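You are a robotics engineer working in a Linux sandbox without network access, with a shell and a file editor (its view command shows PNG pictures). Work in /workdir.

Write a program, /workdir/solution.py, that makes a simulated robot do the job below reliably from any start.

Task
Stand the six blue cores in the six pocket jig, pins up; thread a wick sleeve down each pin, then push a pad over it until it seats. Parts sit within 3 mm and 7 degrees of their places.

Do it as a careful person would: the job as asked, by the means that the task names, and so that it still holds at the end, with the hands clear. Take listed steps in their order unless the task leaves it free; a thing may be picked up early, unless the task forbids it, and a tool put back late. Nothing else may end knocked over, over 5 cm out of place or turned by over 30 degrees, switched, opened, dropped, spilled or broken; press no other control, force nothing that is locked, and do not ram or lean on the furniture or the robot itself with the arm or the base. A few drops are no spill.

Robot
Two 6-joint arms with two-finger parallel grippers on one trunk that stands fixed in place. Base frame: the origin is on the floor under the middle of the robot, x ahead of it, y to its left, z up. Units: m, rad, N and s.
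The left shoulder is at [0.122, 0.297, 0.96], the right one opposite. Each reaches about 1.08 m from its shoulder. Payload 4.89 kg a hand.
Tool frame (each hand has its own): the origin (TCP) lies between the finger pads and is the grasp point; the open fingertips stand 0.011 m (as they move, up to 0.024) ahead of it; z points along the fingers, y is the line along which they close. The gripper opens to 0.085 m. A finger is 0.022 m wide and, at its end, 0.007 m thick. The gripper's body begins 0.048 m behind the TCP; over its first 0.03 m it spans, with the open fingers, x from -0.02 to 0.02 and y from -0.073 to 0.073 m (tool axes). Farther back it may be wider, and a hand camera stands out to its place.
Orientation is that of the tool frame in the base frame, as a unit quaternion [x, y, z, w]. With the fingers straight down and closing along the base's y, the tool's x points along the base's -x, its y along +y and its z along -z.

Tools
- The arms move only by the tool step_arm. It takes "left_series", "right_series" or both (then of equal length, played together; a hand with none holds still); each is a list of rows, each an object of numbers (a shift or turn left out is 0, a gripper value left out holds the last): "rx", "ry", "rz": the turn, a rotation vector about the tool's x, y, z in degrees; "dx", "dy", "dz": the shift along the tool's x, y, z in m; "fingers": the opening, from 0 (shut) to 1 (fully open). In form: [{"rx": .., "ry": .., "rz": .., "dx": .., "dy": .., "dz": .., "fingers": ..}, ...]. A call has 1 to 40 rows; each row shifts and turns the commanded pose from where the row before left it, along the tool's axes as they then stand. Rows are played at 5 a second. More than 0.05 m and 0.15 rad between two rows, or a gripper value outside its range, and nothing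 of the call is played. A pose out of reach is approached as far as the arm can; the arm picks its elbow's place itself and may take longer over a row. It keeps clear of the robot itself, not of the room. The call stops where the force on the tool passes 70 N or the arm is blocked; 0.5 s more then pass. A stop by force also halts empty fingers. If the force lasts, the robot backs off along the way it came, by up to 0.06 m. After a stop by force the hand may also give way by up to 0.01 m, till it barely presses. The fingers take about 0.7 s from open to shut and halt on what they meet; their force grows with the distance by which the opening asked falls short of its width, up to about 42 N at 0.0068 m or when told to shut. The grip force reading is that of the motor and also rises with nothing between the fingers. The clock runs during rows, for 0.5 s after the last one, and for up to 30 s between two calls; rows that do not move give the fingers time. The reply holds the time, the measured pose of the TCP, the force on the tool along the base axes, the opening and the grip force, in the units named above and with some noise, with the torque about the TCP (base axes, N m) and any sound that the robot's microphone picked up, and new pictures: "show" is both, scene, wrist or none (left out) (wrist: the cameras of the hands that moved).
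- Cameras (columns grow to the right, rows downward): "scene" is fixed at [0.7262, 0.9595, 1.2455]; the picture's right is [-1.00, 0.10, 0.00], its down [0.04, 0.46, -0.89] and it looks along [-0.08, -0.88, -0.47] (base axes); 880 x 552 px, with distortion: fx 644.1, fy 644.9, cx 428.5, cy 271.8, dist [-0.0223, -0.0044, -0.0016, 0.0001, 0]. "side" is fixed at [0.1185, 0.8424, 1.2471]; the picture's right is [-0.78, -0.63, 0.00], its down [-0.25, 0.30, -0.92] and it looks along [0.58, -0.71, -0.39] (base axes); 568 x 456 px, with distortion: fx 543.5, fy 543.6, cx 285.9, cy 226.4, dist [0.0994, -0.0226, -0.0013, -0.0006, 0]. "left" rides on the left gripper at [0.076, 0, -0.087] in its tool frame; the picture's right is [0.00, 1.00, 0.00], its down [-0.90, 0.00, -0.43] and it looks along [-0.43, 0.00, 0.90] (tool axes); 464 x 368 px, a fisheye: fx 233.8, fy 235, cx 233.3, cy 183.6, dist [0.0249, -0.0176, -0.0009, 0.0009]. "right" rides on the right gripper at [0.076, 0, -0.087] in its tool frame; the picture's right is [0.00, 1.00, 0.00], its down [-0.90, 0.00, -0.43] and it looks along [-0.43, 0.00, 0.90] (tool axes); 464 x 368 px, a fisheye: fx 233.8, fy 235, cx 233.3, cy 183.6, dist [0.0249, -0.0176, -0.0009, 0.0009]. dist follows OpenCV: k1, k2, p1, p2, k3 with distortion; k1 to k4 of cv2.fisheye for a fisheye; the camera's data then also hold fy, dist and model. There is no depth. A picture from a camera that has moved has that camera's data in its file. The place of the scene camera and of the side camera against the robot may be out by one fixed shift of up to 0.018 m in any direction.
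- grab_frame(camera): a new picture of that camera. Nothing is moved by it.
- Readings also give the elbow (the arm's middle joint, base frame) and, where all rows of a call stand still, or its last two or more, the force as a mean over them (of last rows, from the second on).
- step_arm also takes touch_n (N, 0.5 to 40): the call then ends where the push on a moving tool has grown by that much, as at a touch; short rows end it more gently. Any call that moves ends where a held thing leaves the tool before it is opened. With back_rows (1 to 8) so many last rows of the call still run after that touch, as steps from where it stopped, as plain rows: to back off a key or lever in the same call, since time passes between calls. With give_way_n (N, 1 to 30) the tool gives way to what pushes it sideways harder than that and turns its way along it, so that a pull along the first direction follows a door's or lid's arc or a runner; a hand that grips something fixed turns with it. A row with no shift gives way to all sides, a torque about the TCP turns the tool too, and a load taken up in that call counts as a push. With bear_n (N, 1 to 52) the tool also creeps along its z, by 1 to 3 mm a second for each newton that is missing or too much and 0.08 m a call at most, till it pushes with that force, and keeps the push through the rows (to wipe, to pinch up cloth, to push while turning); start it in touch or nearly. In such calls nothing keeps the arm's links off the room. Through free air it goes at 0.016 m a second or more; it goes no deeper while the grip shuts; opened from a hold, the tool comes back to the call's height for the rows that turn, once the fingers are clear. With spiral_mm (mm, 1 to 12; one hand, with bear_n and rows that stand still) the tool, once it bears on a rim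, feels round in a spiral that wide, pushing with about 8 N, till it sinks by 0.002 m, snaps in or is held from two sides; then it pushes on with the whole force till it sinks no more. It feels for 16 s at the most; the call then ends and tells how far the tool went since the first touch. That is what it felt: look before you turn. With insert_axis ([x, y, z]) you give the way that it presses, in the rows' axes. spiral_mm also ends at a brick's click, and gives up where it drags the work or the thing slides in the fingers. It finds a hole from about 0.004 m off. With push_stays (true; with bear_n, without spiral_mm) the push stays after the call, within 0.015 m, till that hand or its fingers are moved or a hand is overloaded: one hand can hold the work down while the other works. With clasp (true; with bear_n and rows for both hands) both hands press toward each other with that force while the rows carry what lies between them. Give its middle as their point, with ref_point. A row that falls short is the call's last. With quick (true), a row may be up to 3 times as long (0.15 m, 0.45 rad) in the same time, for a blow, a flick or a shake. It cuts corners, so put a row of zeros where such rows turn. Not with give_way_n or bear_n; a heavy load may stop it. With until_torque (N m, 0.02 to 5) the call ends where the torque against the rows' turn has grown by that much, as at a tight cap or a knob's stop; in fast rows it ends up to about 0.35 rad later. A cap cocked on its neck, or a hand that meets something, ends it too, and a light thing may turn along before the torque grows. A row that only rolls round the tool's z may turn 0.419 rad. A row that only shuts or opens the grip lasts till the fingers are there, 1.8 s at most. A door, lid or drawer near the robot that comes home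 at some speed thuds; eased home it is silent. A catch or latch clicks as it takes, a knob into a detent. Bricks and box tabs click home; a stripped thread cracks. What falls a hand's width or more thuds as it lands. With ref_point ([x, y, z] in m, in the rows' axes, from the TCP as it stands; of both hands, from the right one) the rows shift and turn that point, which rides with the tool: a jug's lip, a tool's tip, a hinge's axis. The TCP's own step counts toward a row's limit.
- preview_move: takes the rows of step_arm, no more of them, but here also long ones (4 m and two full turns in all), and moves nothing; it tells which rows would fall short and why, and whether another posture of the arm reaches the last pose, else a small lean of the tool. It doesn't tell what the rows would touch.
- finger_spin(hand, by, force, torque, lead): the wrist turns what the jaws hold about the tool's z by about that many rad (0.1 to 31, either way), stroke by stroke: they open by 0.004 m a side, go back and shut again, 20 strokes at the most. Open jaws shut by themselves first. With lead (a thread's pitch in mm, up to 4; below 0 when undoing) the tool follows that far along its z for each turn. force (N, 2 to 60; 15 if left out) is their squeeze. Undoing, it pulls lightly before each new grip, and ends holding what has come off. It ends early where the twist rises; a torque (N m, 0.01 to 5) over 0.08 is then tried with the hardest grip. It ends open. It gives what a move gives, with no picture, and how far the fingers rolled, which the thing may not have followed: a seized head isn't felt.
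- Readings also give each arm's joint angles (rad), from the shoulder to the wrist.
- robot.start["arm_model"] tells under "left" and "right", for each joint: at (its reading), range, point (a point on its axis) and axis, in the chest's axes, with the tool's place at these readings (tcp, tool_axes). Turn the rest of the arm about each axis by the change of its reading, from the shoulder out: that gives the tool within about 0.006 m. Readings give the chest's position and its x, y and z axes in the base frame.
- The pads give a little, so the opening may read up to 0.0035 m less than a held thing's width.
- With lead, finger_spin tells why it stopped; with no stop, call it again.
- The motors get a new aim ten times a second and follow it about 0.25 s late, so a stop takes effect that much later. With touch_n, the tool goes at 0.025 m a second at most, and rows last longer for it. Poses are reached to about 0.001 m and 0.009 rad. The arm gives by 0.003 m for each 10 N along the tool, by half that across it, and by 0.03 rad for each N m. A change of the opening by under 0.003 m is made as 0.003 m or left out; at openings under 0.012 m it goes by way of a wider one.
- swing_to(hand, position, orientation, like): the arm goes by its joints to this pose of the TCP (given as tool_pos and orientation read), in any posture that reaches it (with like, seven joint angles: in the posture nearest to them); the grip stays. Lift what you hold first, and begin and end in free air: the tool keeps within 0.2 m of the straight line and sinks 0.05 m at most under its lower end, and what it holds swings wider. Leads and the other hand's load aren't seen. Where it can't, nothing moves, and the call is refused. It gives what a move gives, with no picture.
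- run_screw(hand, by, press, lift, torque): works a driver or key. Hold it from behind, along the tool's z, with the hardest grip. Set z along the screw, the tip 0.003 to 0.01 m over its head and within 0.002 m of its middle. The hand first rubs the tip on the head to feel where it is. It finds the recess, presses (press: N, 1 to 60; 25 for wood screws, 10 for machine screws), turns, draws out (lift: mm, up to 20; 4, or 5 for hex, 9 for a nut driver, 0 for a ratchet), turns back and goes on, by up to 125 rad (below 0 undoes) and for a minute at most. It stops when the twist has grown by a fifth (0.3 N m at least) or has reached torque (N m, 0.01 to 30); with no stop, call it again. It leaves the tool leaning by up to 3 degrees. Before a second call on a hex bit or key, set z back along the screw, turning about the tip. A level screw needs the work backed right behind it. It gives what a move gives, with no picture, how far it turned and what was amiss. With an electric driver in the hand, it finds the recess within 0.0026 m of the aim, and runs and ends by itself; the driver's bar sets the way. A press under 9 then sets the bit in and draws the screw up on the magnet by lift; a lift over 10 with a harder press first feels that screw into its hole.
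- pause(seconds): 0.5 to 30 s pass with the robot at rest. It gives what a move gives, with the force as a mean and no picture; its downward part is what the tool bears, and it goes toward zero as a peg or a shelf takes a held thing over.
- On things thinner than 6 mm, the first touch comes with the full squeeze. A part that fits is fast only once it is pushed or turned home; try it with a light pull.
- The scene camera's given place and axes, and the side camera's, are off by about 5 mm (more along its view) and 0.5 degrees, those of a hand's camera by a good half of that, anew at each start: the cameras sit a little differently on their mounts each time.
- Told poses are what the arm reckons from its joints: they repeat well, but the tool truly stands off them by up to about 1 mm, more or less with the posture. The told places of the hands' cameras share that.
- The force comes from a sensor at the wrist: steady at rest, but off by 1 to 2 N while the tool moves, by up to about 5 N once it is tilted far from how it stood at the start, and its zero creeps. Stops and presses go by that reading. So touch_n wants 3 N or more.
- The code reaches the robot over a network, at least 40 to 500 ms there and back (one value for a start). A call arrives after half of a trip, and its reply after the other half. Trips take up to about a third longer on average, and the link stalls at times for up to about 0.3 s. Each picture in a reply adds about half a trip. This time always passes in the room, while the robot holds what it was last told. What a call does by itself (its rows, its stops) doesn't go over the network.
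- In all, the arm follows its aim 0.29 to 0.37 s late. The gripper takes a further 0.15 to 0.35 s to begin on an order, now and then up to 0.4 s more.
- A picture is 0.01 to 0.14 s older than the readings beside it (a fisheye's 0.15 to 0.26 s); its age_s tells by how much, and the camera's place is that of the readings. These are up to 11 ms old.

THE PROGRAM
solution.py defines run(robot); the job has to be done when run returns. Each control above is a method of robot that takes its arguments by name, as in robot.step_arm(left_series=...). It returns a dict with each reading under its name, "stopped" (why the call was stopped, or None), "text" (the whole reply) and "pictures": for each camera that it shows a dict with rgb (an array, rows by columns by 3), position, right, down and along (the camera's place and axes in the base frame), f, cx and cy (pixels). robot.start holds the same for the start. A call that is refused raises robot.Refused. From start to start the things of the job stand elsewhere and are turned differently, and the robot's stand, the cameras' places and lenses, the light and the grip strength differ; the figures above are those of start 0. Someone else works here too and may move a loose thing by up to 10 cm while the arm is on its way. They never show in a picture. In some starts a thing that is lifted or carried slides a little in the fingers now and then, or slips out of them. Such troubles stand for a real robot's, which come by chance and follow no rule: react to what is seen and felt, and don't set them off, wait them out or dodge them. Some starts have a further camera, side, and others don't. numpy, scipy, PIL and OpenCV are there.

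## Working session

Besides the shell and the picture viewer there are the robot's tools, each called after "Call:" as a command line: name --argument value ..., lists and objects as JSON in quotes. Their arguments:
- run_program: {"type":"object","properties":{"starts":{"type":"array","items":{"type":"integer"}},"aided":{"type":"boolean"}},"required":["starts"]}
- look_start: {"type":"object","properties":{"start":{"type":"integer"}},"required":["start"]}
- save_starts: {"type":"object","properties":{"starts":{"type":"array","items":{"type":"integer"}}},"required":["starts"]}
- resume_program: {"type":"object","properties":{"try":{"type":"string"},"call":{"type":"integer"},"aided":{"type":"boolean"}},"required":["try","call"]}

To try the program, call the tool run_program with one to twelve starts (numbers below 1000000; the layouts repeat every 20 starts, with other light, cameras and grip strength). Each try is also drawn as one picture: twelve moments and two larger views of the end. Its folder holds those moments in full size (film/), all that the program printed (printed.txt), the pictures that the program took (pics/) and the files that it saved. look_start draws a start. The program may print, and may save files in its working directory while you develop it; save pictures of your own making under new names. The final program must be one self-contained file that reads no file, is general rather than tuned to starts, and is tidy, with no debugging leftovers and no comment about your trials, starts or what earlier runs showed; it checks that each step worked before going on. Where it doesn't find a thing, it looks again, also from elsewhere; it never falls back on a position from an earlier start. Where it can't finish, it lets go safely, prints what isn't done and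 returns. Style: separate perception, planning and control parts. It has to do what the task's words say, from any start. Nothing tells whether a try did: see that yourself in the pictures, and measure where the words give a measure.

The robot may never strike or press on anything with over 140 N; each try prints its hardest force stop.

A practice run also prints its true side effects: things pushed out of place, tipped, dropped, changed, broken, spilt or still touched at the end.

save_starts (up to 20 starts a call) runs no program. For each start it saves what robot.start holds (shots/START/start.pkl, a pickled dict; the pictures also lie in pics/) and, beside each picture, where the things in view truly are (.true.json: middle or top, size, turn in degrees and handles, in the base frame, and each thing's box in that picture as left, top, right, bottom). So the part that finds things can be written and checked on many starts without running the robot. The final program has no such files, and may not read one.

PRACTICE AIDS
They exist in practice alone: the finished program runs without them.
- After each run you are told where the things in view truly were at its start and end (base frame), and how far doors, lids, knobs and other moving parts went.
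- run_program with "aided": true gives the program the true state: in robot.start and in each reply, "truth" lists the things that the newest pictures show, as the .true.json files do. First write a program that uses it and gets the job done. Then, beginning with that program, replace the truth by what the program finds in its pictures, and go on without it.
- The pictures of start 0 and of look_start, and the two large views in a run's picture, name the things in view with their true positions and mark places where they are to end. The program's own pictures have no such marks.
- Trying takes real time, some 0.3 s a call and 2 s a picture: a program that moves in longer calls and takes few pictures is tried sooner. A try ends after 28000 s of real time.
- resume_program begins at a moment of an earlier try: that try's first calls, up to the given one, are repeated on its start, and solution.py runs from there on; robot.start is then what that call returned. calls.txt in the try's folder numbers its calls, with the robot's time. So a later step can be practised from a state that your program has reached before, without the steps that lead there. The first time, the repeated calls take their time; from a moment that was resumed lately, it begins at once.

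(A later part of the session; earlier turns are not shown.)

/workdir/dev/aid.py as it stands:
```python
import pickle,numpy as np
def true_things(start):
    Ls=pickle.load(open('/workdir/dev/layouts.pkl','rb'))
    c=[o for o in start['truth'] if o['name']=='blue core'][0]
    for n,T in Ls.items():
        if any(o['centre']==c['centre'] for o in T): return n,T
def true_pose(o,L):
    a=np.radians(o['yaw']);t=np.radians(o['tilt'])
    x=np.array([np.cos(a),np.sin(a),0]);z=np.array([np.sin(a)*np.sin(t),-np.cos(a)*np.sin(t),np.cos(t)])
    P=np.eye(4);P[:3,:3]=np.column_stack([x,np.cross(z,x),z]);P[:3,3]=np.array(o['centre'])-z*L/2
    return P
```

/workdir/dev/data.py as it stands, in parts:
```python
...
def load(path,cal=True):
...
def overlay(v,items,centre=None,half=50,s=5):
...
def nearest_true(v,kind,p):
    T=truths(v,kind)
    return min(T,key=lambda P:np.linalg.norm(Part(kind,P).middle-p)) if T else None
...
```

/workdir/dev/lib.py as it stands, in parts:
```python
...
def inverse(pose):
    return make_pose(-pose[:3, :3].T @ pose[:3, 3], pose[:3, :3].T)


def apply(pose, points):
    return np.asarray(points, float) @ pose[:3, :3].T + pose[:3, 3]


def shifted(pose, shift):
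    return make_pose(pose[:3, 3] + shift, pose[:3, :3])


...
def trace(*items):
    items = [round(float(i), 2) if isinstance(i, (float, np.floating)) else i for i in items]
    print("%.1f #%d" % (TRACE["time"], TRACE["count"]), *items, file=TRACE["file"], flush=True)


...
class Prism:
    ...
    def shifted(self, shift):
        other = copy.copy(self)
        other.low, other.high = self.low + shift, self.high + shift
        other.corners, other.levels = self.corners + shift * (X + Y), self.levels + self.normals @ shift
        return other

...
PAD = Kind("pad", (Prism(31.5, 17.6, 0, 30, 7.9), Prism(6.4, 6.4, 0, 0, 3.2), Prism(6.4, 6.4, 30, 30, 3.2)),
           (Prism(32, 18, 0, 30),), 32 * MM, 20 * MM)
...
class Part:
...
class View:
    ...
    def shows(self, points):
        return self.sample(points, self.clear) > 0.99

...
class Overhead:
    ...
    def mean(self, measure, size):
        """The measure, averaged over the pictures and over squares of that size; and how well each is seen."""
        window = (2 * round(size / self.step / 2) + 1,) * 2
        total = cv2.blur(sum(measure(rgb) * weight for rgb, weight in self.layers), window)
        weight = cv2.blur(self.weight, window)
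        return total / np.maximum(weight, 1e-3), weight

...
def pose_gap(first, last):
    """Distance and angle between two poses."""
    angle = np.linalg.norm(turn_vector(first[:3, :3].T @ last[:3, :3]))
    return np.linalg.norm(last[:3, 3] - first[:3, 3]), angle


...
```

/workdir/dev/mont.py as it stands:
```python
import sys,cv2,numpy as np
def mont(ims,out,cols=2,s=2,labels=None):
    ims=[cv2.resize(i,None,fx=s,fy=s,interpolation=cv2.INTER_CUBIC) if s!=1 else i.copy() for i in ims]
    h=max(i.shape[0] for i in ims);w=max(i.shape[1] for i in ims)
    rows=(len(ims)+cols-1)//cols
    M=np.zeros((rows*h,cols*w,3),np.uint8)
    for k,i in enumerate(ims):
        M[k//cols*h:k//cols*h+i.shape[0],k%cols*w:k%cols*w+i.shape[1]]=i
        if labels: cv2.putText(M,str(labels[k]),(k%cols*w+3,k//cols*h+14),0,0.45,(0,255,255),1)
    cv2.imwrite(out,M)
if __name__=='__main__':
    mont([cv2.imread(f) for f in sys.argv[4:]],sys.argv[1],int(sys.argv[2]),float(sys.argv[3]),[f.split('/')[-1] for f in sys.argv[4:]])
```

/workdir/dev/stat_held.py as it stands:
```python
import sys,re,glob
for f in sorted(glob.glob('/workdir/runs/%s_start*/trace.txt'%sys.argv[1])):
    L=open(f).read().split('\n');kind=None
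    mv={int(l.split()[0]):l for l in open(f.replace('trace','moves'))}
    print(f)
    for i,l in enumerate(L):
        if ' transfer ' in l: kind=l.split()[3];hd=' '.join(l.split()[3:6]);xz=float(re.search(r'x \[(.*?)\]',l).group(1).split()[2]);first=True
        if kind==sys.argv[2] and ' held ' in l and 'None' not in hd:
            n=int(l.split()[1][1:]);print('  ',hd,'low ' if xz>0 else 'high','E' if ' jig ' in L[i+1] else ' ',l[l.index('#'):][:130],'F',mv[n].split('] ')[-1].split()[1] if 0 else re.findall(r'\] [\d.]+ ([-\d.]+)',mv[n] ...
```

```bash
cd /workdir; n=$(grep -n "SETBACK" runs/018_start13/trace.txt | head -1 | cut -d: -f1); sed -n "$((n-10)),$((n+75))p" runs/018_start13/trace.txt | grep -v "spot pad\|stock pad" | cut -c1-170
```

```text
421.9 #116   held [ 0.35  0.42 -1.08] [-0.22 -0.02 -0.15] 5.6 T:[ 0.4 -0.1 -0.8] yaw -99/90 tilt 1/0
421.9 #116   jig 0.49 [ 0.2  -0.14  0.02]
421.9 #116   pin 0.46 [ 0.22 -0.08  0.02]
426.7 #117   insert [ 0.15 -0.6   0.83] [-0.5, 0.3, 0.8] 5.6
432.6 #120   seated sleeve 2 0.86 [0. 0. 0.] T:[ 0.2 -0.3 -0.1] yaw -108/90 tilt 0/0
445.7 #123   inspect sleeve False 3 0.43 T:[ 0.6 -0.4 -0.1] yaw -99/-99 tilt 0/0 [ 0.45  0.45  5.53 -0.56]
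445.7 #123   inspect sleeve True 3 0.41 T:[ 0.7 -0.1 -0.1] yaw -99/-99 tilt 0/0 [ 0.45  0.45  5.53 -0.56]
445.7 #123 transfer sleeve left 5 [32.01 81.39 16.  ] tool z [ 0.  0. -1.] x [-1.  0.  0.] 6.0 16.0 [0. 0. 0.]
449.5 #124   confirm 0.52 [-0.27 -0.34  0.  ] T:[ 0.9  0.2 -0.1] yaw -99/-98 tilt 0/0
453.8 #125   down [ 0.34  0.09 -0.54]
457.3 #127 SETBACK a sleeve has slipped out of the left hand
492.4 #137 holder rack 61.13 0.51
492.4 #137 holder tray 38.1 0.53
492.4 #137   racked 0.24 0.54
492.4 #137   racked 0.22 0.59
492.4 #137   racked 0.26 0.04
492.4 #137   racked 0.44 0.19
492.4 #137   racked 0.52 0.06
492.4 #137   racked 0.55 0.12
492.4 #137   spot sleeve [973.64 497.45 774.06] [ 0.27  0.34 20.48 -1.81]
492.4 #137   spot sleeve [963.13 503.43 774.06] [ 0.22  0.31 19.74 -2.53]
492.4 #137   spot sleeve [954.12 512.42 774.06] [ 0.26  0.27  0.12 -0.75]
492.4 #137   spot sleeve [952.64 497.42 774.06] [ 0.2   0.31 10.56 -2.51]
492.4 #137   spot sleeve [943.62 506.4  774.06] [0.25 0.3  0.25 1.73]
492.4 #137   spot sleeve [943.61 518.4  774.06] [ 0.18  0.18  0.21 -0.06]
492.4 #137   spot sleeve [934.64 497.39 774.06] [0.26 0.3  0.17 1.75]
492.4 #137   spot sleeve [922.64 495.87 774.06] [ 0.15  0.26 10.65 -1.66]
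513.5 #141   inspect sleeve True 3 0.28 T:[-223.7 -413.3   15.1] yaw -177/90 tilt 90/89 [ 0.15  0.28  7.13 -3.03]
526.1 #144   inspect sleeve True 3 0.26 T:[-207.1 -413.5   15.1] yaw -177/90 tilt 90/91 [ 0.13  0.26  4.54 -3.01]
526.1 #144 stock sleeve [-1.49 85.99 16.  ]
526.1 #144 stock sleeve [-35.33  90.99  16.  ]
526.1 #144 stock sleeve [-69.06  95.94  16.  ]
540.7 #147   inspect sleeve False 3 0.44 T:[ 0.7 -0.9 -0.1] yaw -99/-98 tilt 0/0 [ 0.13  0.26  4.54 -3.01]
540.7 #147   inspect sleeve True 3 0.4 T:[ 0.7 -0.7 -0.1] yaw -99/-98 tilt 0/0 [ 0.13  0.26  4.54 -3.01]
540.7 #147 transfer sleeve left 5 [-1.41 86.41 16.  ] tool z [ 0.  0. -1.] x [-1. -0.  0.] 6.0 16.0 [0. 0. 0.]
544.9 #148   confirm 0.52 [-0.63 -0.44  0.  ] T:[ 1.3 -0.3 -0.1] yaw -99/-98 tilt 0/0
549.3 #149   down [-0.02 -0.28  0.16]
554.9 #152   held [ 0.26  0.42 -1.85] [-0.36 -0.08 -0.27] 5.6 T:[ 0.8 -0.3 -0.1] yaw -98/90 tilt 1/0
554.9 #152   jig 0.49 [ 0.43 -0.41 -0.45]
554.9 #152   pin 0.53 [ 0.7  -0.37 -0.45]
559.8 #153   insert [-0.13 -0.53  0.05] [-1.2, -0.1, 0.7] 5.6
566.2 #156   seated sleeve 5 0.92 [0. 0. 0.] T:[ 0.4 -0.3 -0.1] yaw -112/90 tilt 0/0
566.2 #156 transfer sleeve left 4 [-35.2   91.46  16.  ] tool z [ 0.  0. -1.] x [-1.  0.  0.] 6.0 16.0 [0. 0. 0.]
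571.0 #157   confirm 0.54 [-0.51 -0.33  0.  ] T:[ 1.2 -0.6 -0.1] yaw -99/-98 tilt 0/0
575.3 #158   down [ 0.36 -0.1  -0.14]
581.2 #161   held [ 0.26  0.4  -1.55] [-0.31 -0.03 -0.22] 5.6 T:[ 0.9 -0.3 -0.2] yaw -99/90 tilt 0/0
581.2 #161   jig 0.48 [ 0.2  -0.27 -0.32]
581.2 #161   pin 0.47 [ 0.44 -0.39 -0.32]
585.8 #162   insert [-0.43  0.01  1.02] [-0.7, 0.6, 1.2] 5.6
592.0 #165   seated sleeve 4 0.92 [0. 0. 0.] T:[ 0.3 -1.3 -0.1] yaw -100/90 tilt 0/0
611.5 #169   inspect sleeve True 3 0.44 T:[ 0.5 -0.1 -0.1] yaw -99/-98 tilt 0/0 [ 0.13  0.26  4.54 -3.01]
611.5 #169 transfer sleeve right 0 [-69.06  96.3   16.  ] tool z [ 0.  0. -1.] x [-1.  0.  0.] 6.0 16.0 [0. 0. 0.]
615.4 #170   confirm 0.42 [-0.24 -0.09  0.  ] T:[ 0.7  0.  -0.1] yaw -99/-98 tilt 0/0
619.7 #171   down [ 0.39  0.32 -0.14]
625.5 #174   held [ 0.48  0.54 -0.99] [-0.24  0.11 -0.15] 5.6 T:[ 0.  -0.4 -0.2] yaw -100/90 tilt 0/0
625.5 #174   jig 0.46 [0.39 0.06 0.13]
625.5 #174   pin 0.42 [0.57 0.11 0.13]
630.0 #175   insert [ 0.38 -0.22  0.62] [0.1, 0.0, 0.7] 5.6
636.8 #178   seated sleeve 0 0.97 [0. 0. 0.] T:[ 0.1 -0.3 -0.1] yaw -108/90 tilt 0/0
636.8 #178 SETBACK no sleeve is within reach
662.0 #185 holder rack 77.87 0.76
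662.0 #185 holder tray 35.18 0.51
662.0 #185   racked 0.46 0.68
662.0 #185   racked 0.67 0.6
662.0 #185   racked 0.48 0.01
662.0 #185   racked 0.37 0.83
662.0 #185   racked 0.28 1.0
662.0 #185   racked 0.41 0.98
```

```bash
cd /workdir && grep -E "SETBACK|transfer|stock sleeve|seated (pad|sleeve)|inspect sleeve True" runs/018_start13/trace.txt | awk '$1>600' | cut -c1-130 | awk 'NR>14' | head -110
```

```text
935.7 #248   inspect sleeve True 3 0.27 T:[ -24.8 -102.2   46.1] yaw -112/-10 tilt 0/90 [  0.27   0.3  179.05  -2.49]
935.7 #248 SETBACK a sleeve is not where it was seen
972.6 #258 stock sleeve [32.65 78.85 16.  ]
991.8 #262   inspect sleeve True 3 0.23 T:[ 2.5 -8.1 -1.1] yaw -177/-99 tilt 90/0 [ 0.7   0.77 89.38  1.98]
991.8 #262 SETBACK a sleeve is not where it was seen
1050.3 #276   inspect sleeve True 3 0.26 T:[-144.4 -316.6   62.9] yaw -112/90 tilt 0/90 [ 0.19  0.26  1.11 -2.88]
1063.0 #279   inspect sleeve True 3 0.24 T:[ -94.8 -318.6   60.1] yaw -112/89 tilt 0/90 [ 0.24  0.24  1.65 -0.25]
1063.0 #279 SETBACK no sleeve is within reach
1089.3 #286 stock sleeve [33.31 77.38 16.  ]
1107.9 #290   inspect sleeve True 3 0.2 T:[ 2.4 -7.7 -1.1] yaw -177/-99 tilt 90/0 [0.66 0.76 4.14 0.96]
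1107.9 #290 SETBACK a sleeve is not where it was seen
1239.0 #319 SETBACK no sleeve is within reach
1265.5 #326 stock sleeve [29.21 78.2  16.  ]
1285.8 #330   inspect sleeve True 3 0.22 T:[ 2.5 -7.9 -1.1] yaw -177/-99 tilt 90/0 [0.64 0.66 1.97 0.82]
1285.8 #330 SETBACK a sleeve is not where it was seen
1343.3 #344   inspect sleeve True 3 0.29 T:[ -24.3 -100.2   46.1] yaw -112/169 tilt 0/90 [  0.29   0.31 179.54  -2.6 ]
1356.6 #347   inspect sleeve True 3 0.3 T:[ -4.4 -68.4  56.1] yaw -112/80 tilt 0/90 [0.3  0.31 0.59 0.12]
1356.6 #347 SETBACK no sleeve is within reach
1468.7 #373 stock sleeve [33.78 78.34 16.  ]
1483.6 #376   inspect sleeve True 3 0.2 T:[ 3.  -8.1 -1.1] yaw -177/-99 tilt 90/0 [0.45 0.45 1.   0.01]
1483.6 #376 SETBACK a sleeve is not where it was seen
1541.1 #390   inspect sleeve True 3 0.24 T:[-142.2 -316.5   62.7] yaw -112/89 tilt 0/90 [ 0.17  0.24  0.38 -2.59]
1553.7 #393   inspect sleeve True 3 0.2 T:[-124.3 -318.5   60.1] yaw -112/91 tilt 0/90 [ 0.2   0.24  3.29 -2.83]
1567.0 #396   inspect sleeve True 3 0.25 T:[-111.7 -316.5   63.8] yaw -112/93 tilt 0/88 [ 0.12  0.25  2.87 -3.71]
1580.3 #399   inspect sleeve True 3 0.22 T:[ -89.4 -318.4   60.1] yaw -112/90 tilt 0/90 [ 0.22  0.27  0.9  -3.09]
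1580.3 #399 SETBACK no sleeve is within reach
1606.2 #406 stock sleeve [32.76 77.44 16.  ]
1624.8 #410   inspect sleeve True 3 0.23 T:[ 2.4 -8.  -1.1] yaw -177/-99 tilt 90/0 [0.67 0.77 4.2  0.86]
1624.8 #410 SETBACK a sleeve is not where it was seen
1751.3 #439 stock sleeve [213.44 -21.99   2.88]
1751.3 #439 transfer pad left 0 [ 30.95 -87.09   8.73] tool z [-0.02 -0.71 -0.71] x [ 0.02  0.71 -0.71] 32.0 42.0 [0. 0. 0.]
1784.9 #449   seated pad 0 0.26 [ 0.   -0.49 -1.55] T:[-93.9 -35.8 -50.5] yaw 40/90 tilt 90/0
1788.0 #450   seated pad 0 0.22 [ 0.33 -0.96  0.14] T:[-94.3 -35.3 -52.2] yaw 40/-98 tilt 90/0
1793.2 #451   seated pad 0 0.21 [ 0.35 -0.42 -1.45] T:[-94.3 -35.8 -50.6] yaw 40/90 tilt 90/0
1793.2 #451 SETBACK the pad is missing from pocket 1
1830.4 #461 stock sleeve [28.99 78.14 16.  ]
1846.0 #464 transfer pad right 5 [-156.06   93.25    8.73] tool z [ 0.45 -0.54 -0.71] x [-0.45  0.54 -0.71] 32.0 42.0 [0. 0. 0.]
1886.7 #476   seated pad 5 0.48 [ 0.01 -0.81  1.56] T:[ 0.4 -0.4  0.4] yaw -91/-100 tilt 180/0
1910.6 #482 transfer pad right 4 [-158.54  153.02    8.73] tool z [-0.7   0.06 -0.71] x [ 0.7  -0.06 -0.71] 32.0 42.0 [0. 0. 0.]
1959.3 #496   seated pad 4 0.49 [-0.03 -0.08  1.94] T:[ 0.4 -0.2 -0. ] yaw -89/90 tilt 180/0
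2001.8 #506 transfer pad right 2 [-225.15   88.52    8.73] tool z [ 0.59 -0.39 -0.71] x [-0.59  0.39 -0.71] 32.0 42.0 [0. 0. 0.]
2036.2 #516   seated pad 2 0.19 [ 0.26  0.77 20.98] T:[ -0.  95. -20.] yaw -89/90 tilt 180/0
2040.5 #517   seated pad 2 0.22 [ 0.16 -0.87 -1.61] T:[ 0.1 96.6  2.6] yaw -89/90 tilt 180/0
2045.9 #518   seated pad 2 0.23 [ 0.38 -0.65 -2.02] T:[ 77.8  26.4 -50. ] yaw 163/91 tilt 90/0
2045.9 #518 SETBACK the pad is missing from pocket 3
2102.5 #532   inspect sleeve True 3 0.23 T:[224.4 426.   64.8] yaw -108/0 tilt 0/91 [ 0.14  0.23  1.49 -4.76]
2119.5 #536   inspect sleeve True 3 0.26 T:[ -4.4 -68.5  56.1] yaw -114/80 tilt 0/90 [0.26 0.29 3.12 0.56]
2132.8 #539   inspect sleeve True 3 0.34 T:[ -20.7 -107.9   49.8] yaw -114/-10 tilt 0/92 [  0.22   0.34 179.4    6.22]
2146.0 #542   inspect sleeve True 3 0.3 T:[ -25.5 -107.5   46.1] yaw -114/-10 tilt 0/90 [0.3  0.31 4.08 0.01]
2164.2 #546 transfer pad right 2 [-221.98   86.49    8.73] tool z [ 0.64 -0.3  -0.71] x [-0.64  0.3  -0.71] 32.0 42.0 [0. 0. 0.]
2205.5 #558   seated pad 2 0.43 [-0.41 -0.62  0.95] T:[0.6 0.4 1. ] yaw 93/97 tilt 0/0
2248.2 #568 transfer pad right 1 [-270.76  169.49    9.61] tool z [ 0.73  0.01 -0.68] x [-0.68 -0.   -0.73] 32.0 42.0 [0. 0. 0.]
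2287.3 #580   seated pad 1 0.47 [-0.37 -0.23  1.34] T:[ 0.5 47.  -0.4] yaw 93/108 tilt 0/0
2310.0 #588   seated pad 1 0.52 [-0.01 -0.77  2.02] T:[ 0.2 47.5 -1.1] yaw 93/90 tilt 0/0
2334.8 #596 transfer pad right 0 [-351.64  104.56    9.56] tool z [ 0.68  0.26 -0.69] x [-0.63 -0.26 -0.73] 32.0 42.0 [0. 0. 0.]
2378.3 #609   seated pad 0 0.53 [-0.16 -0.    1.62] T:[ 0.2 94.7 -0.7] yaw 93/-100 tilt 0/0
2396.0 #615   seated pad 0 0.56 [-0.38 -0.02 -0.35] T:[ 0.5 94.8  1.3] yaw 93/90 tilt 0/0
2401.9 #617   seated pad 1 0.5 [-0.35 -0.56 -0.22] T:[ 0.5 47.3  1.2] yaw 93/90 tilt 0/0
2406.8 #619   seated pad 2 0.47 [-0.17 -0.85  0.45] T:[ 0.4 -0.4  0.5] yaw 93/94 tilt 0/0
2438.0 #628   seated pad 2 0.53 [-0.16 -0.44  0.2 ] T:[0.4 0.2 0.7] yaw 92/90 tilt 0/0
2454.6 #634   seated pad 4 0.54 [-0.12 -0.13  0.39] T:[ 0.5 -0.1  0.5] yaw -89/90 tilt 180/0
2460.5 #636   seated pad 5 0.5 [-0.18 -0.69  0.4 ] T:[0.6 0.4 0.5] yaw -91/90 tilt 180/0
2463.2 #637 SETBACK no sleeve is within reach
2505.8 #648 stock sleeve [33.45 78.55 16.  ]
2521.6 #651   inspect sleeve True 3 0.21 T:[ 2.6 -8.  -1.1] yaw -177/-99 tilt 90/0 [0.41 0.41 1.7  0.38]
2521.6 #651 SETBACK a sleeve is not where it was seen
2580.7 #665   inspect sleeve True 3 0.43 T:[ 0.7 -0.2  0.1] yaw -177/3 tilt 90/90 [ 0.43  0.44  0.3  -0.38]
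2580.7 #665 stock sleeve [24.05 78.45 14.88]
2580.7 #665 transfer sleeve left 3 [24.05 78.45 14.88] tool z [ 0.04 -0.71 -0.71] x [ 0.04 -0.71  0.71] 6.0 11.0 [0. 0. 0.]
2624.2 #678   seated sleeve 3 0.86 [0. 0. 0.] T:[ 0.3 -0.3 -0.1] yaw 29/90 tilt 180/0
2634.4 #681 transfer pad left None [  2.35 -78.22   8.73] tool z [ 0.17 -0.05 -0.98] x [-0.94  0.28 -0.17] 30.0 40.0 [0. 0. 0.]
2673.8 #695 transfer pad left 3 [ 48.73 169.65   8.73] tool z [ 0.71  0.01 -0.71] x [-0.71 -0.01 -0.71] 32.0 42.0 [0. 0. 0.]
2714.9 #707   seated pad 3 0.47 [-0.74 -0.46  0.71] T:[0.  0.2 1.2] yaw 93/93 tilt 0/0
2731.3 #713   seated pad 0 0.57 [-0.36 -0.11 -0.07] T:[ 0.4 95.8  1. ] yaw 92/89 tilt 0/0
2736.5 #715   seated pad 1 0.53 [-0.29 -0.57  0.01] T:[ 0.4 48.3  0.9] yaw 92/90 tilt 0/0
2741.7 #717   seated pad 2 0.46 [-0.13 -0.57  0.11] T:[0.3 0.3 0.8] yaw 92/-98 tilt 0/0
2747.5 #719   seated pad 3 0.5 [-0.28 -0.23  0.31] T:[ 0.6 -0.   0.6] yaw 93/99 tilt 0/0
2769.9 #727   seated pad 3 0.5 [-0.17 -0.66  0.35] T:[0.5 0.4 0.6] yaw 91/90 tilt 0/0
2787.5 #733   seated pad 4 0.47 [-0.12 -0.18  0.54] T:[ 0.5 -0.1  0.4] yaw -89/100 tilt 180/0
2793.4 #735   seated pad 5 0.52 [-0.13 -0.64  0.42] T:[0.5 0.4 0.5] yaw -91/90 tilt 180/0
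```

```bash
cd /workdir && grep -E " #(43[9]|44[0-9]|50[6-9]|51[0-6]) " runs/018_start13/trace.txt | grep -v "spot\|stock\|racked" | cut -c1-170; grep -E "^(44[0-8]|50[7-9]|51[0-5]) " runs/018_start13/moves.txt | cut -c1-200
```

```text
1751.3 #439   inspect pad True 3 0.41 T:[ 0.2 -0.3  0.2] yaw 178/179 tilt 90/90 [0.41 0.42 2.23 0.46]
1751.3 #439 transfer pad left 0 [ 30.95 -87.09   8.73] tool z [-0.02 -0.71 -0.71] x [ 0.02  0.71 -0.71] 32.0 42.0 [0. 0. 0.]
1756.7 #440   confirm 0.52 [-1.24 -1.51  0.  ] T:[1.3 1.2 0.2] yaw 178/178 tilt 90/90
1761.0 #441   down [-0.02  0.16  0.88]
1762.6 #442   pad width 30.0 30.8
1765.4 #444   held [0.4  0.46 2.28] [-0.36  0.08  2.28] 30.4 T:[ 0.4  2.9 -0.1] yaw 178/178 tilt 89/91
1773.5 #445   held [ 0.12  0.2  12.93] [ 0.03 -0.03 12.93] 30.1 T:[-103.6  -36.2  -95.2] yaw 40/90 tilt 90/0
1775.4 #446   squeeze 25.9 0.0
1784.9 #449   seated pad 0 0.26 [ 0.   -0.49 -1.55] T:[-93.9 -35.8 -50.5] yaw 40/90 tilt 90/0
2001.8 #506   inspect pad True 3 0.47 T:[-0.5  0.   0.2] yaw -124/57 tilt 90/90 [0.47 0.49 1.   1.  ]
2001.8 #506 transfer pad right 2 [-225.15   88.52    8.73] tool z [ 0.59 -0.39 -0.71] x [-0.59  0.39 -0.71] 32.0 42.0 [0. 0. 0.]
2006.6 #507   confirm 0.45 [ 0.91 -0.24  0.  ] T:[-1.4  0.4  0.2] yaw -124/56 tilt 90/90
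2010.9 #508   down [0.74 0.15 0.38]
2012.4 #509   pad width 30.0 30.4
2015.2 #511   held [ 0.42  0.5  -2.2 ] [-0.67  0.13 -0.57] 30.4 T:[-0.6  1.   0.7] yaw -124/-124 tilt 91/90
2023.7 #512   held [ 0.05  0.11 -5.68] [0.24 0.   0.19] 30.1 T:[ -0.5  96.1 -51.8] yaw -89/90 tilt 180/0
2025.6 #513   squeeze 25.9 0.1
2036.2 #516   seated pad 2 0.19 [ 0.26  0.77 20.98] T:[ -0.  95. -20.] yaw -89/90 tilt 180/0
440 1756.7 left 10 [42.0] {'show': 'wrist'} [926.6 103.5 826.7] [-0.1, -1.7, 1.5] 0.042 0.0  []
441 1761.0 left 16 [] {'touch_n': 6} [926.2 102.4 787.2] [0.7, -2.2, 1.4] 0.042 0.2  []
442 1762.6 left 1 [30.0] {} [926.4 102.4 787.5] [0.7, -2.1, 1.4] 0.0308 1.5  []
443 1764.3 left 4 [] {} [926.1 102.5 827.7] [0.0, -2.0, 0.6] 0.0308 2.2  []
444 1765.4 left 1 [] {'show': 'wrist'} [926.1 102.5 827.5] [0.2, -2.1, 0.7] 0.0304 1.6  []
445 1773.5 left 32 [] {'show': 'wrist'} [819.6 -59.8 887.1] [1.9, 2.4, 1.2] 0.0301 0.1  []
446 1775.4 left 1 [26.0] {} [819.6 -59.8 887.2] [1.8, 2.3, 1.3] 0.0259 0.0  []
447 1777.0 left 1 [35.0] {} [819.6 -59.8 887.2] [1.8, 2.2, 1.3] 0.0347 0.1  []
448 1778.5 left 3 [] {} [787.5 -59.8 917.8] [2.5, 1.9, 0.0] 0.0347 0.0  []
507 2006.6 right 12 [42.0] {'show': 'wrist'} [ 741.2 -158.2  826.6] [-0.5, 1.0, 0.4] 0.042 0.1  []
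508 2010.9 right 16 [] {'touch_n': 6} [ 742.8 -158.3  786.7] [-0.6, 1.1, 1.2] 0.042 0.1  []
509 2012.4 right 1 [30.0] {} [ 742.7 -158.2  786.8] [-0.6, 1.4, 0.8] 0.0304 1.2  []
510 2014.2 right 4 [] {} [ 742.5 -158.3  826.6] [-0.8, 1.3, 0.2] 0.0304 1.7  []
511 2015.2 right 1 [] {'show': 'wrist'} [ 742.5 -158.3  826.5] [-0.9, 1.6, 0.3] 0.0304 1.1  []
512 2023.7 right 35 [] {'show': 'wrist'} [822.9  36.  885.7] [-0.5, 1.8, -1.6] 0.0301 0.1  []
513 2025.6 right 1 [26.0] {} [822.9  35.9 885.7] [-0.3, 1.8, -1.0] 0.0259 0.1  []
514 2027.2 right 1 [35.0] {} [822.9  36.  885.7] [-0.4, 1.9, -1.4] 0.0347 0.2  []
515 2028.9 right 4 [] {} [791.1  35.7 917.2] [-0.5, 1.5, -1.5] 0.0347 0.0  []
```

```bash
cd /workdir && python3 dev/stat_held.py 018 pad | grep -v "^/" | awk '{print}' > /tmp/held.txt; python3 - <<'E'
import re,numpy as np
rows=[]
for l in open('/tmp/held.txt'):
    m=re.search(r'(low |high) (E| ) #(\d+)\s+held \[(.*?)\] \[(.*?)\] ([\d.]+) T:\[(.*?)\] yaw (\S+) tilt (\d+)/(\d+) F \[\'(.*?)\'',l)
    if not m: continue
    T=np.array(m.group(7).split(),float);h=np.array(m.group(4).split(),float)
    if m.group(2)=='E': rows.append((m.group(1),T,h,l))
for c in('high','low '):
    A=np.array([r[1] for r in rows if r[0]==c and np.abs(r[1]).max()<15]);print(c,len(A),A.mean(0).round(2),A.std(0).round(2),np.abs(A).max(0))
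for c,T,h,l in rows:
    if (np.hypot(*T[:2])>1.3 and np.abs(T).max()<15) or h[0]<0.42: print(l.strip()[:150])
E
```

```text
high 49 [ 0.03 -0.    1.02] [0.58 0.39 1.42] [1.2 1.1 5.2]
low  1 [-2.9  0.8  0.4] [0. 0. 0.] [2.9 0.8 0.4]
pad right 2 high E #238   held [0.39 0.52 4.13] [0.15 0.15 4.13] 29.0 T:[-0.8 -0.4  3.3] yaw -92/90 tilt 179/0 F ['1.7']
pad left 5 low  E #337   held [ 0.55  0.55 -0.08] [-0.08  0.03  0.07] 30.4 T:[-2.9  0.8  0.4] yaw 105/90 tilt 0/0 F ['2.0']
pad left 0 high E #162   held [0.16 0.45 5.18] [ 0.24 -0.16  5.18] 30.4 T:[-104.4  -67.2 -100.8] yaw -93/90 tilt 90/1 F ['0.8']
pad left 1 high E #182   held [0.4  0.4  0.21] [ 0.02 -0.11  0.  ] 28.4 T:[-0.5 -0.6  1.3] yaw 82/90 tilt 0/0 F ['1.5']
pad left 4 high E #225   held [0.17 0.49 4.27] [ 0.23 -0.19  4.27] 30.4 T:[  -2.8 -145.3  -48.5] yaw 90/90 tilt 0/1 F ['1.0']
pad right 4 high E #490   held [0.17 0.36 4.87] [ 0.66 -0.17  4.87] 30.4 T:[1.  0.4 2. ] yaw -89/90 tilt 177/2 F ['1.6']
pad right 1 high E #574   held [0.36 0.48 0.23] [0.28 0.13 0.11] 30.8 T:[  1.3  45.6 -52.8] yaw 93/90 tilt 0/1 F ['2.0']
pad right 0 high E #603   held [0.19 0.29 6.37] [ 0.36 -0.05  6.37] 30.4 T:[ -4.   94.6 -47.2] yaw 93/90 tilt 0/1 F ['0.9']
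pad left 2 high E #234   held [0.37 0.5  3.56] [ 0.42 -0.07  3.56] 30.5 T:[-0.5 -0.1  3.2] yaw 92/90 tilt 1/1 F ['1.6']
pad right 1 high E #340   held [0.31 0.43 3.33] [ 0.49 -0.04  3.33] 30.5 T:[-0.4 -0.3  5.2] yaw 89/90 tilt 3/2 F ['0.8']
pad right 5 high E #264   held [0.21 0.47 5.93] [0.63 0.08 5.93] 30.4 T:[ 0.4  0.1 -4. ] yaw 90/90 tilt 3/2 F ['0.9']
pad right 4 high E #255   held [0.37 0.47 3.33] [0.25 0.21 3.33] 30.4 T:[-0.  -0.4  1.3] yaw 89/90 tilt 2/1 F ['0.7']
pad right 5 high E #250   held [0.23 0.42 6.93] [0.55 0.24 6.93] 30.2 T:[-1.2  0.2  2.9] yaw 88/90 tilt 3/1 F ['0.3']
pad right 1 high E #339   held [0.35 0.45 3.14] [0.3  0.12 3.14] 28.4 T:[ -1.7  47.1 -50.5] yaw -93/90 tilt 180/1 F ['0.7']
pad left 1 high E #262   held [0.37 0.39 0.85] [ 0.34 -0.11  0.28] 28.4 T:[ 0.6 -0.5 -0.7] yaw 95/90 tilt 1/0 F ['1.2']
pad right 4 high E #318   held [0.35 0.39 0.08] [0.07 0.01 0.09] 28.4 T:[0.5 0.4 0.2] yaw -92/90 tilt 179/0 F ['1.9']
pad right 2 high E #366   held [ 0.25  0.28 -1.79] [ 0.06 -0.05  0.12] 28.4 T:[-1.   0.7  1.4] yaw 101/90 tilt 0/0 F ['1.0']
pad right 2 high E #369   held [ 0.26  0.26 -1.76] [ 0.21 -0.07  0.21] 28.4 T:[-1.2  0.   0.9] yaw 101/90 tilt 1/0 F ['0.6']
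pad right 2 high E #372   held [ 0.24  0.29 -2.06] [-0.01  0.03  0.06] 28.4 T:[-0.9 -0.2  1.4] yaw 101/90 tilt 0/0 F ['1.1']
pad right 2 high E #375   held [ 0.25  0.27 -1.74] [ 0.16 -0.03  0.19] 28.4 T:[-0.6  0.4  0.5] yaw 101/91 tilt 1/0 F ['1.3']
pad right 2 high E #378   held [ 0.27  0.29 -2.5 ] [ 0.19 -0.06  0.22] 28.4 T:[-0.7 -0.1  0.8] yaw 101/90 tilt 0/1 F ['0.9']
pad right 2 high E #381   held [ 0.24  0.29 -2.34] [ 0.14 -0.05  0.2 ] 28.4 T:[-0.3  0.6  1.2] yaw 101/90 tilt 0/0 F ['0.8']
pad right 5 high E #238   held [0.27 0.46 5.71] [ 0.62 -0.18  5.71] 30.5 T:[-0.3 -0.1  2.5] yaw 89/90 tilt 3/2 F ['1.0']
pad right 1 high E #296   held [0.31 0.38 3.54] [0.8  0.27 3.54] 30.7 T:[ -1.8 -47.6 -47.5] yaw 91/90 tilt 0/2 F ['0.8']
```

```bash
cd /workdir && cat > dev/stat_slide.py <<'E'
import sys,re,glob,numpy as np
for f in sorted(glob.glob('/workdir/runs/%s_start*/trace.txt'%sys.argv[1])):
    L=open(f).read().split('\n');out=[];cur=None
    for l in L:
        if ' transfer ' in l:
            w=l.split();cur=[w[3][0]+w[4][0]+('S' if w[5]=='None' else '')];out.append(cur)
        elif cur is not None and '  held ' in l:
            m=re.search(r'held \[(.*?)\] \[(.*?)\] ([\d.]+)',l);d=np.array(m.group(2).split(),float)
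            if abs(d[2])>2: cur.append('%.0f'%d[2])
        elif cur is not None and ('slipped' in l or 'missing' in l): cur.append('X')
        elif cur is not None and 'did not go' in l: cur.append('N')
    print(f.split('/')[-2][4:],' '.join(c[0]+('('+','.join(c[1:])+')' if len(c)>1 else '') for c in out))
E
python3 dev/stat_slide.py 018;python3 dev/stat_slide.py 017 | cut -c1-200
```

```text
start0 prS prS cl(3) cl cl cl cl cl sl sl sl sl sl sl pr pr pr(4) pr pr prS(X) prS pl
start11 cl cl cl cl cl cl sl sl sl sr sr sr pl(5) pl pr pl(4) pr pr pr
start13 prS(3) cl cl cl cl cl cl sl sl sl(X) sl sl sr pl(2,13,X) pr pr(5) pr(X) pr pr(4) pr(4,6,5) sl plS(3) pl
start14 plS prS(5) cl cl cl cl cl clS cr sl sl sl sl sl sl pl pl pl(4) pr pr pr pr pr pr(3,3)
start22 plS cl cl cl cl cl cl sl sr sr sr sr sr pl pl pl(3) pl pr(6) pr
start25 cl cl cl(4) cl cl clS cl sl sl sl sl sr sr(X) sr pl pr pr(3) pr pr pr
start3 prS prS cl cl cl cl clS cl clS cl sl sl sl sl sl sl pl pr(7) pr pr pr pr(3)
start6 cl cl cl clS cl clS cl(4,N) cl clS cl sl sl sl sl sr sr pl(5) pl pr pr pr pr(N) pr
start8 cl cl cl cl cl cl cl sl sl sl sr sr sr pl pl pr(6) pr pr
start9 plS prS cl cl cl cl clS cl clS cl sl sl sl sl sl sl pl pr pr pr pr(3,4) prS(2) pl
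start1 prS prS cl cl(N) cl cl cl clS cl clS cr sl sl sl sl sr sr pr pr pr pr pr prS prS(4,X) prS prS(14,X) prS prS(15,X) prS(13,X) pr
start22 plS(16,X) plS cl cl(3) cl cl cl cl sl sr sr sr sr sr pl pl(14,X) pl pl pl plS(X) plS plS plS plS plS(4,X) plS pr(4,10) pr
start4 cl cl cl cl cl cl sl sl sl sl sr sr pl pr pr pr plS(7,X) plS(6,12,X) plS(X) plS plS(4) plS plS plS plS plS(8,X) plS(X) plS plS plS(X)
start6 cl(2,N) cl cl cl clS cl clS cl clS cl sl sl sl sl sr sr pl pl pr prS(X) prS(X) prS prS(X) prS prS(X) prS prS(3,X) prS prS(7) pr prS prS(8,X) prS(X) prS prS(X) prS(X) prS(14,X) prS(13,X) prS(13,
```

```bash
cd /workdir && cat > dev/stat_pad.py <<'E'
from data import *
import re
for r in sorted(glob.glob('/workdir/runs/%s_start*'%sys.argv[1])):
    V,M,J=load(r);mv=[l for l in open(r+'/moves.txt')]
    for k,v in enumerate(V):
        if v.tag=='lifted pad' and V[k+1].tag.startswith('entry pad'):
            o=[]
            for w in (V[k-1],v,V[k+1]):
                P=nearest_true(w,PAD,w.tool[:3,3]-(Z*0.04 if w is V[k-1] else 0))
                tool=shifted(w.tool,-Z*0.04) if w is V[k-1] else w.tool
                if P is None: o.append(None);continue
                m=apply(inverse(tool),Part(PAD,P).middle)*1000
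                o.append(m if np.linalg.norm(m)<40 else None)
            if o[1] is None or o[2] is None: continue
            L=[l for l in mv if abs(float(l.split()[1])-V[k+1].time)<0.06 or abs(float(l.split()[1])-v.time)<0.06]
            F=[re.findall(r'\] [\d.]+ ([-\d.]+)',l)[0] for l in L]
            swing=np.degrees(pose_gap(v.tool,V[k+1].tool)[1])
            d=o[2]-o[1]
            print(r.split('/')[-1][4:],v.hand[0],'lift',o[1].round(1),'d',d.round(1),'%.1f'%(v.opening*1000),F,'swing %.0f'%swing,'dt %.0f'%(V[k+1].time-v.time),'zup %.2f'%(v.tool[2,0]),'***'*int(np.linalg.norm(d)>2.3))
E
cd dev && python3 stat_pad.py 018
```

```text
start0 r lift [ 5.6  0.3 19.6] d [-3.1 -0.7  1.3] 28.7 ['2.2', '1.3'] swing 180 dt 7 zup -0.71 ***
start0 r lift [ 4.7  0.4 22.2] d [ 0.7 -0.7  0.9] 29.7 ['1.9', '1.7'] swing 146 dt 7 zup -0.71 
start0 r lift [ 4.6  0.3 19.8] d [-1.  -0.8  0.6] 30.4 ['1.5', '1.6'] swing 180 dt 7 zup -0.71 
start0 l lift [-4.2 -1.2 19. ] d [ 2.5  1.8 -1.1] 30.4 ['1.3', '2.0'] swing 180 dt 8 zup 0.71 ***
start11 l lift [ 3.3  0.2 20.6] d [-0.9  1.  -0.8] 28.4 ['1.7', '1.5'] swing 154 dt 7 zup -0.58 
start11 r lift [ 3.2 -0.5 20.8] d [0.  1.4 0.2] 30.4 ['1.8', '1.8'] swing 179 dt 7 zup -0.70 
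start11 r lift [ 5.4 -0.  18.8] d [-0.8  0.8  1.9] 28.8 ['1.1', '1.7'] swing 160 dt 7 zup -0.71 
start11 r lift [ 4.1 -0.1 21.9] d [-0.2  0.8  0.5] 28.4 ['1.0', '0.9'] swing 153 dt 7 zup -0.70 
start13 r lift [ 3.4 -0.2 20.2] d [ 0.3  1.5 -0.8] 30.4 ['0.9', '1.2'] swing 145 dt 9 zup -0.71 
start13 r lift [ 5.3  1.  22. ] d [ 1.1 -0.4  3.9] 30.1 ['1.1', '1.6'] swing 90 dt 7 zup -0.71 ***
start13 r lift [ 3.6  0.5 20.7] d [ 0.6  0.6 -0.6] 30.4 ['1.0', '1.3'] swing 162 dt 8 zup -0.70 
start13 l lift [ 6.2  0.1 19. ] d [-1.3  1.7 -0.2] 30.8 ['1.4', '1.1'] swing 180 dt 7 zup -0.71 
start14 l lift [ 5.2  0.6 18.9] d [-1.5  0.3  0.4] 30.5 ['0.8', '0.8'] swing 157 dt 8 zup -0.71 
start14 l lift [ 8.2  0.4 22. ] d [-1.2  1.   1.1] 30.5 ['1.0', '1.6'] swing 179 dt 7 zup -0.71 
start14 r lift [ 2.  -0.4 20.8] d [ 0.8  1.9 -0.2] 30.7 ['0.9', '0.3'] swing 173 dt 8 zup -0.71 
start14 r lift [ 4.8  0.6 18.7] d [-0.8  0.7  0.8] 30.7 ['1.0', '1.6'] swing 118 dt 8 zup -0.64 
start14 r lift [ 3.6  1.4 20.2] d [0.  0.1 0.7] 30.5 ['1.2', '1.7'] swing 90 dt 7 zup -0.71 
start14 r lift [ 6.9 -0.3 21.8] d [0.4 1.7 1.6] 30.5 ['0.5', '0.8'] swing 179 dt 8 zup -0.70 ***
start22 l lift [ 4.2 -0.2 19.6] d [-1.2  0.5 -0.2] 30.4 ['1.6', '1.3'] swing 150 dt 8 zup -0.71 
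start22 l lift [ 2.3 -0.2 20.4] d [-0.6  0.8 -1.5] 31.3 ['1.9', '1.9'] swing 113 dt 7 zup -0.71 
start22 l lift [ 5.9 -0.4 22.1] d [0.1 0.6 0.3] 30.4 ['1.9', '1.2'] swing 154 dt 7 zup -0.70 
start22 r lift [ 3.5  0.4 23.7] d [-2.  -0.1  6.9] 30.4 ['2.3', '0.9'] swing 96 dt 8 zup -0.70 ***
start22 r lift [ 3.4  0.2 19.8] d [-0.8  0.2 -1. ] 29.9 ['0.8', '0.3'] swing 113 dt 9 zup -0.71 
start25 r lift [ 6.1  0.2 22.8] d [ 0.5 -1.1  2. ] 30.7 ['0.7', '0.7'] swing 171 dt 8 zup -0.71 
start25 r lift [ 4.5 -0.1 21.8] d [ 0.6 -1.   1.2] 30.0 ['0.9', '1.5'] swing 176 dt 8 zup -0.71 
start25 r lift [ 4.7 -0.7 21.6] d [ 0.9 -1.1 -0.2] 30.7 ['0.7', '1.4'] swing 98 dt 13 zup -0.71 
start25 r lift [ 3.3 -0.  21.1] d [ 1.  -1.4 -0.4] 30.4 ['0.7', '0.9'] swing 163 dt 9 zup -0.71 
start3 l lift [ 4.7  0.1 20.4] d [-1.2  0.5 -0.1] 30.2 ['0.9', '0.8'] swing 117 dt 8 zup -0.71 
start3 r lift [ 4.5 -0.3 22.2] d [0.9 0.1 3.1] 30.2 ['1.0', '0.3'] swing 110 dt 7 zup -0.65 ***
start3 r lift [ 5.6  0.4 21.9] d [-0.2 -0.4  0.1] 31.0 ['2.0', '1.9'] swing 167 dt 8 zup -0.71 
start3 r lift [ 4.3 -0.2 21. ] d [-0.3 -0.4 -0.5] 30.2 ['1.4', '1.3'] swing 180 dt 8 zup -0.71 
start6 l lift [ 5.3  0.3 23.7] d [1.4 0.5 2.6] 30.7 ['2.1', '1.8'] swing 178 dt 7 zup -0.72 ***
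start6 l lift [ 2.7  0.6 21.7] d [1.6 0.3 0.3] 28.4 ['1.7', '1.2'] swing 147 dt 6 zup -0.71 
start6 r lift [ 3.8  0.4 21.1] d [0.5 0.  0.5] 29.3 ['1.0', '1.4'] swing 107 dt 12 zup -0.70 
start6 r lift [ 5.4 -0.2 21.5] d [ 1.  -0.4  0.2] 28.7 ['1.3', '1.9'] swing 159 dt 7 zup -0.72 
start6 r lift [ 5.   0.3 21.2] d [ 0.2 -0.7  0.2] 28.4 ['1.5', '1.1'] swing 152 dt 9 zup -0.71 
start6 r lift [ 4.8  0.7 19.9] d [ 0.  -1.1  0.1] 28.4 ['0.6', '1.0'] swing 97 dt 14 zup -0.70 
start6 r lift [ 3.8 -1.1 20.1] d [1.  0.9 0.3] 28.7 ['1.6', '1.4'] swing 150 dt 8 zup -0.71 
start8 l lift [ 4.  -1.  20.3] d [-0.8  1.  -1.7] 30.5 ['1.2', '1.0'] swing 111 dt 7 zup -0.70 
start8 r lift [ 3.  -0.4 21.3] d [1.2 0.6 2.4] 30.7 ['2.3', '1.0'] swing 128 dt 11 zup -0.65 ***
start8 r lift [ 1.3 -0.1 20.8] d [ 0.4 -0.8 -0.5] 30.0 ['1.1', '1.4'] swing 93 dt 7 zup -0.71 
start8 r lift [ 3.8  0.4 20.2] d [-0.8 -0.5 -0.7] 30.5 ['0.1', '0.2'] swing 123 dt 8 zup -0.71 
start9 l lift [ 4.9  0.1 22.8] d [-1.2  0.3  0.2] 30.4 ['1.4', '1.1'] swing 179 dt 7 zup -0.72 
start9 r lift [ 4.   0.9 21.6] d [ 0.4 -0.9  0.8] 30.7 ['0.6', '0.3'] swing 175 dt 8 zup -0.71 
start9 r lift [ 5.2  0.4 19.6] d [ 0.8 -0.4  0.4] 28.7 ['0.8', '1.4'] swing 152 dt 8 zup -0.71 
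start9 r lift [ 2.5  1.1 19.8] d [ 2.  -1.  -0.4] 29.9 ['0.6', '0.7'] swing 173 dt 8 zup -0.71 
```

```bash
cd /workdir && for d in runs/018_*; do echo $d $(tail -1 $d/trace.txt) $(stat -c %y $d/trace.txt | cut -c12-19) $(stat -c %y $d/film.png | cut -c12-19) $(ls -tr $d/pics | head -1 | xargs -I{} stat -c %y $d/pics/{} | cut -c12-19); done; stat -c %y solution.py; du -sh runs; df -h /workdir | tail -1
```

```text
runs/018_start0 1225.5 #369 END cpu 111.57 pictures 184 21:57:09 00:00:00 00:00:00
runs/018_start11 1032.0 #330 END cpu 91.95 pictures 159 21:52:18 00:00:00 00:00:00
runs/018_start13 2801.5 #737 END cpu 276.77 pictures 491 22:27:11 00:00:00 00:00:00
runs/018_start14 1331.2 #364 END cpu 102.15 pictures 176 21:57:51 00:00:00 00:00:00
runs/018_start22 1110.3 #326 END cpu 86.85 pictures 154 21:53:36 00:00:00 00:00:00
runs/018_start25 1223.5 #360 END cpu 99.34 pictures 168 21:55:36 00:00:00 00:00:00
runs/018_start3 1242.9 #364 END cpu 99.84 pictures 168 21:56:37 00:00:00 00:00:00
runs/018_start6 1464.0 #422 END cpu 121.41 pictures 204 22:00:43 00:00:00 00:00:00
runs/018_start8 1801.0 #477 END cpu 295.07 pictures 292 22:09:09 00:00:00 00:00:00
runs/018_start9 1280.9 #368 END cpu 97.64 pictures 171 21:58:25 00:00:00 00:00:00
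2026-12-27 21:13:04.106496515 +0000
3.8G	runs
/dev/vda        252G  5.3G   76G   7% /
```

```bash
cd /workdir && grep -E "inspect pad|stock pad|transfer pad" runs/018_start8/trace.txt | cut -c1-160 | head -24; cat > dev/t_lean.py <<'E'
from data import *
from mont import mont
V,M,J=load('/workdir/runs/018_start8')
c=np.array([0.726,-0.119,0.769]);ims=[]
near=[v for v in V if v.shows(c[None])[0] and np.linalg.norm(v.eye-c)<0.2][:6]
for v in near: ims.append(overlay(v,[],c,80,2.6))
mont(ims,'/tmp/m.png',3,1,[v.tag for v in near])
print([o for o in near[0].truth if 'pad' in o['name'] and abs(o['centre'][1]+0.119)<0.005])
E
cd dev; python3 t_lean.py
```

```text
62.6 #17 stock pad [-276.75  164.51    8.73]
62.6 #17 stock pad [-224.26   74.88    8.73]
62.6 #17 stock pad [-352.84   76.81    8.73]
62.6 #17 stock pad [ 32.66 157.38   8.73]
62.6 #17 stock pad [-24.74 155.73   8.73]
62.6 #17 stock pad [-178.49  -35.96   10.03]
82.8 #20   inspect pad True 3 0.6 T:[-0.7 -0.1 -0.6] yaw 16/17 tilt 90/89 [0.55 0.6  2.37 0.96]
205.4 #50 stock pad [-276.41  164.28    8.73]
205.4 #50 stock pad [-223.76   74.67    8.73]
205.4 #50 stock pad [ 32.96 157.18   8.73]
205.4 #50 stock pad [-24.37 155.83   8.73]
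205.4 #50 stock pad [-352.78   76.64    8.73]
205.4 #50 stock pad [-178.1   -37.17    8.73]
644.7 #182   inspect pad True 3 0.59 T:[-0.3 -0.3  0.3] yaw 163/163 tilt 90/90 [ 0.59  0.61  1.35 -0.31]
644.7 #182 transfer pad left 0 [ 32.78 157.26   8.73] tool z [-0.21 -0.68 -0.71] x [ 0.21  0.68 -0.71] 32.0 42.0 [0. 0. 0.]
707.1 #202   inspect pad True 3 0.64 T:[155.3 -95.1  53.3] yaw 87/120 tilt 0/90 [0.64 0.65 1.15 0.2 ]
707.1 #202 transfer pad left 4 [-24.42 156.     8.73] tool z [ 0.61  0.36 -0.71] x [-0.61 -0.36 -0.71] 32.0 42.0 [0. 0. 0.]
797.2 #231   inspect pad True 3 0.54 T:[-0.4 -0.2 -1. ] yaw -167/13 tilt 90/90 [0.43 0.54 0.23 1.32]
797.2 #231 transfer pad right 5 [-223.45   75.81   10.06] tool z [ 0.14 -0.63 -0.76] x [-0.17  0.75 -0.65] 32.0 42.0 [0. 0. 0.]
863.9 #252   inspect pad True 3 0.59 T:[-1.2 -0.1  0.3] yaw -116/64 tilt 90/90 [0.59 0.61 2.07 0.61]
863.9 #252 transfer pad right 3 [-276.39  165.19    8.73] tool z [-0.64  0.31 -0.71] x [ 0.64 -0.31 -0.71] 32.0 42.0 [0. 0. 0.]
954.5 #281   inspect pad True 3 0.58 T:[-1.1 -0.   0.3] yaw -6/174 tilt 90/90 [ 0.58  0.59  2.52 -0.02]
954.5 #281 transfer pad right 2 [-352.68   77.43    8.73] tool z [ 0.07  0.7  -0.71] x [-0.07 -0.7  -0.71] 32.0 42.0 [0. 0. 0.]
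1047.2 #309   inspect pad True 3 0.61 T:[-0.6 -0.1 -0.4] yaw 16/16 tilt 90/89 [0.55 0.61 3.56 0.75]
[{'name': 'bored pad', 'centre': [0.726, -0.119, 0.769], 'size': [0.032, 0.018, 0.03], 'yaw': 16.0, 'tilt': 90, 'foot_top_z': [0.76, 0.779]}]
```

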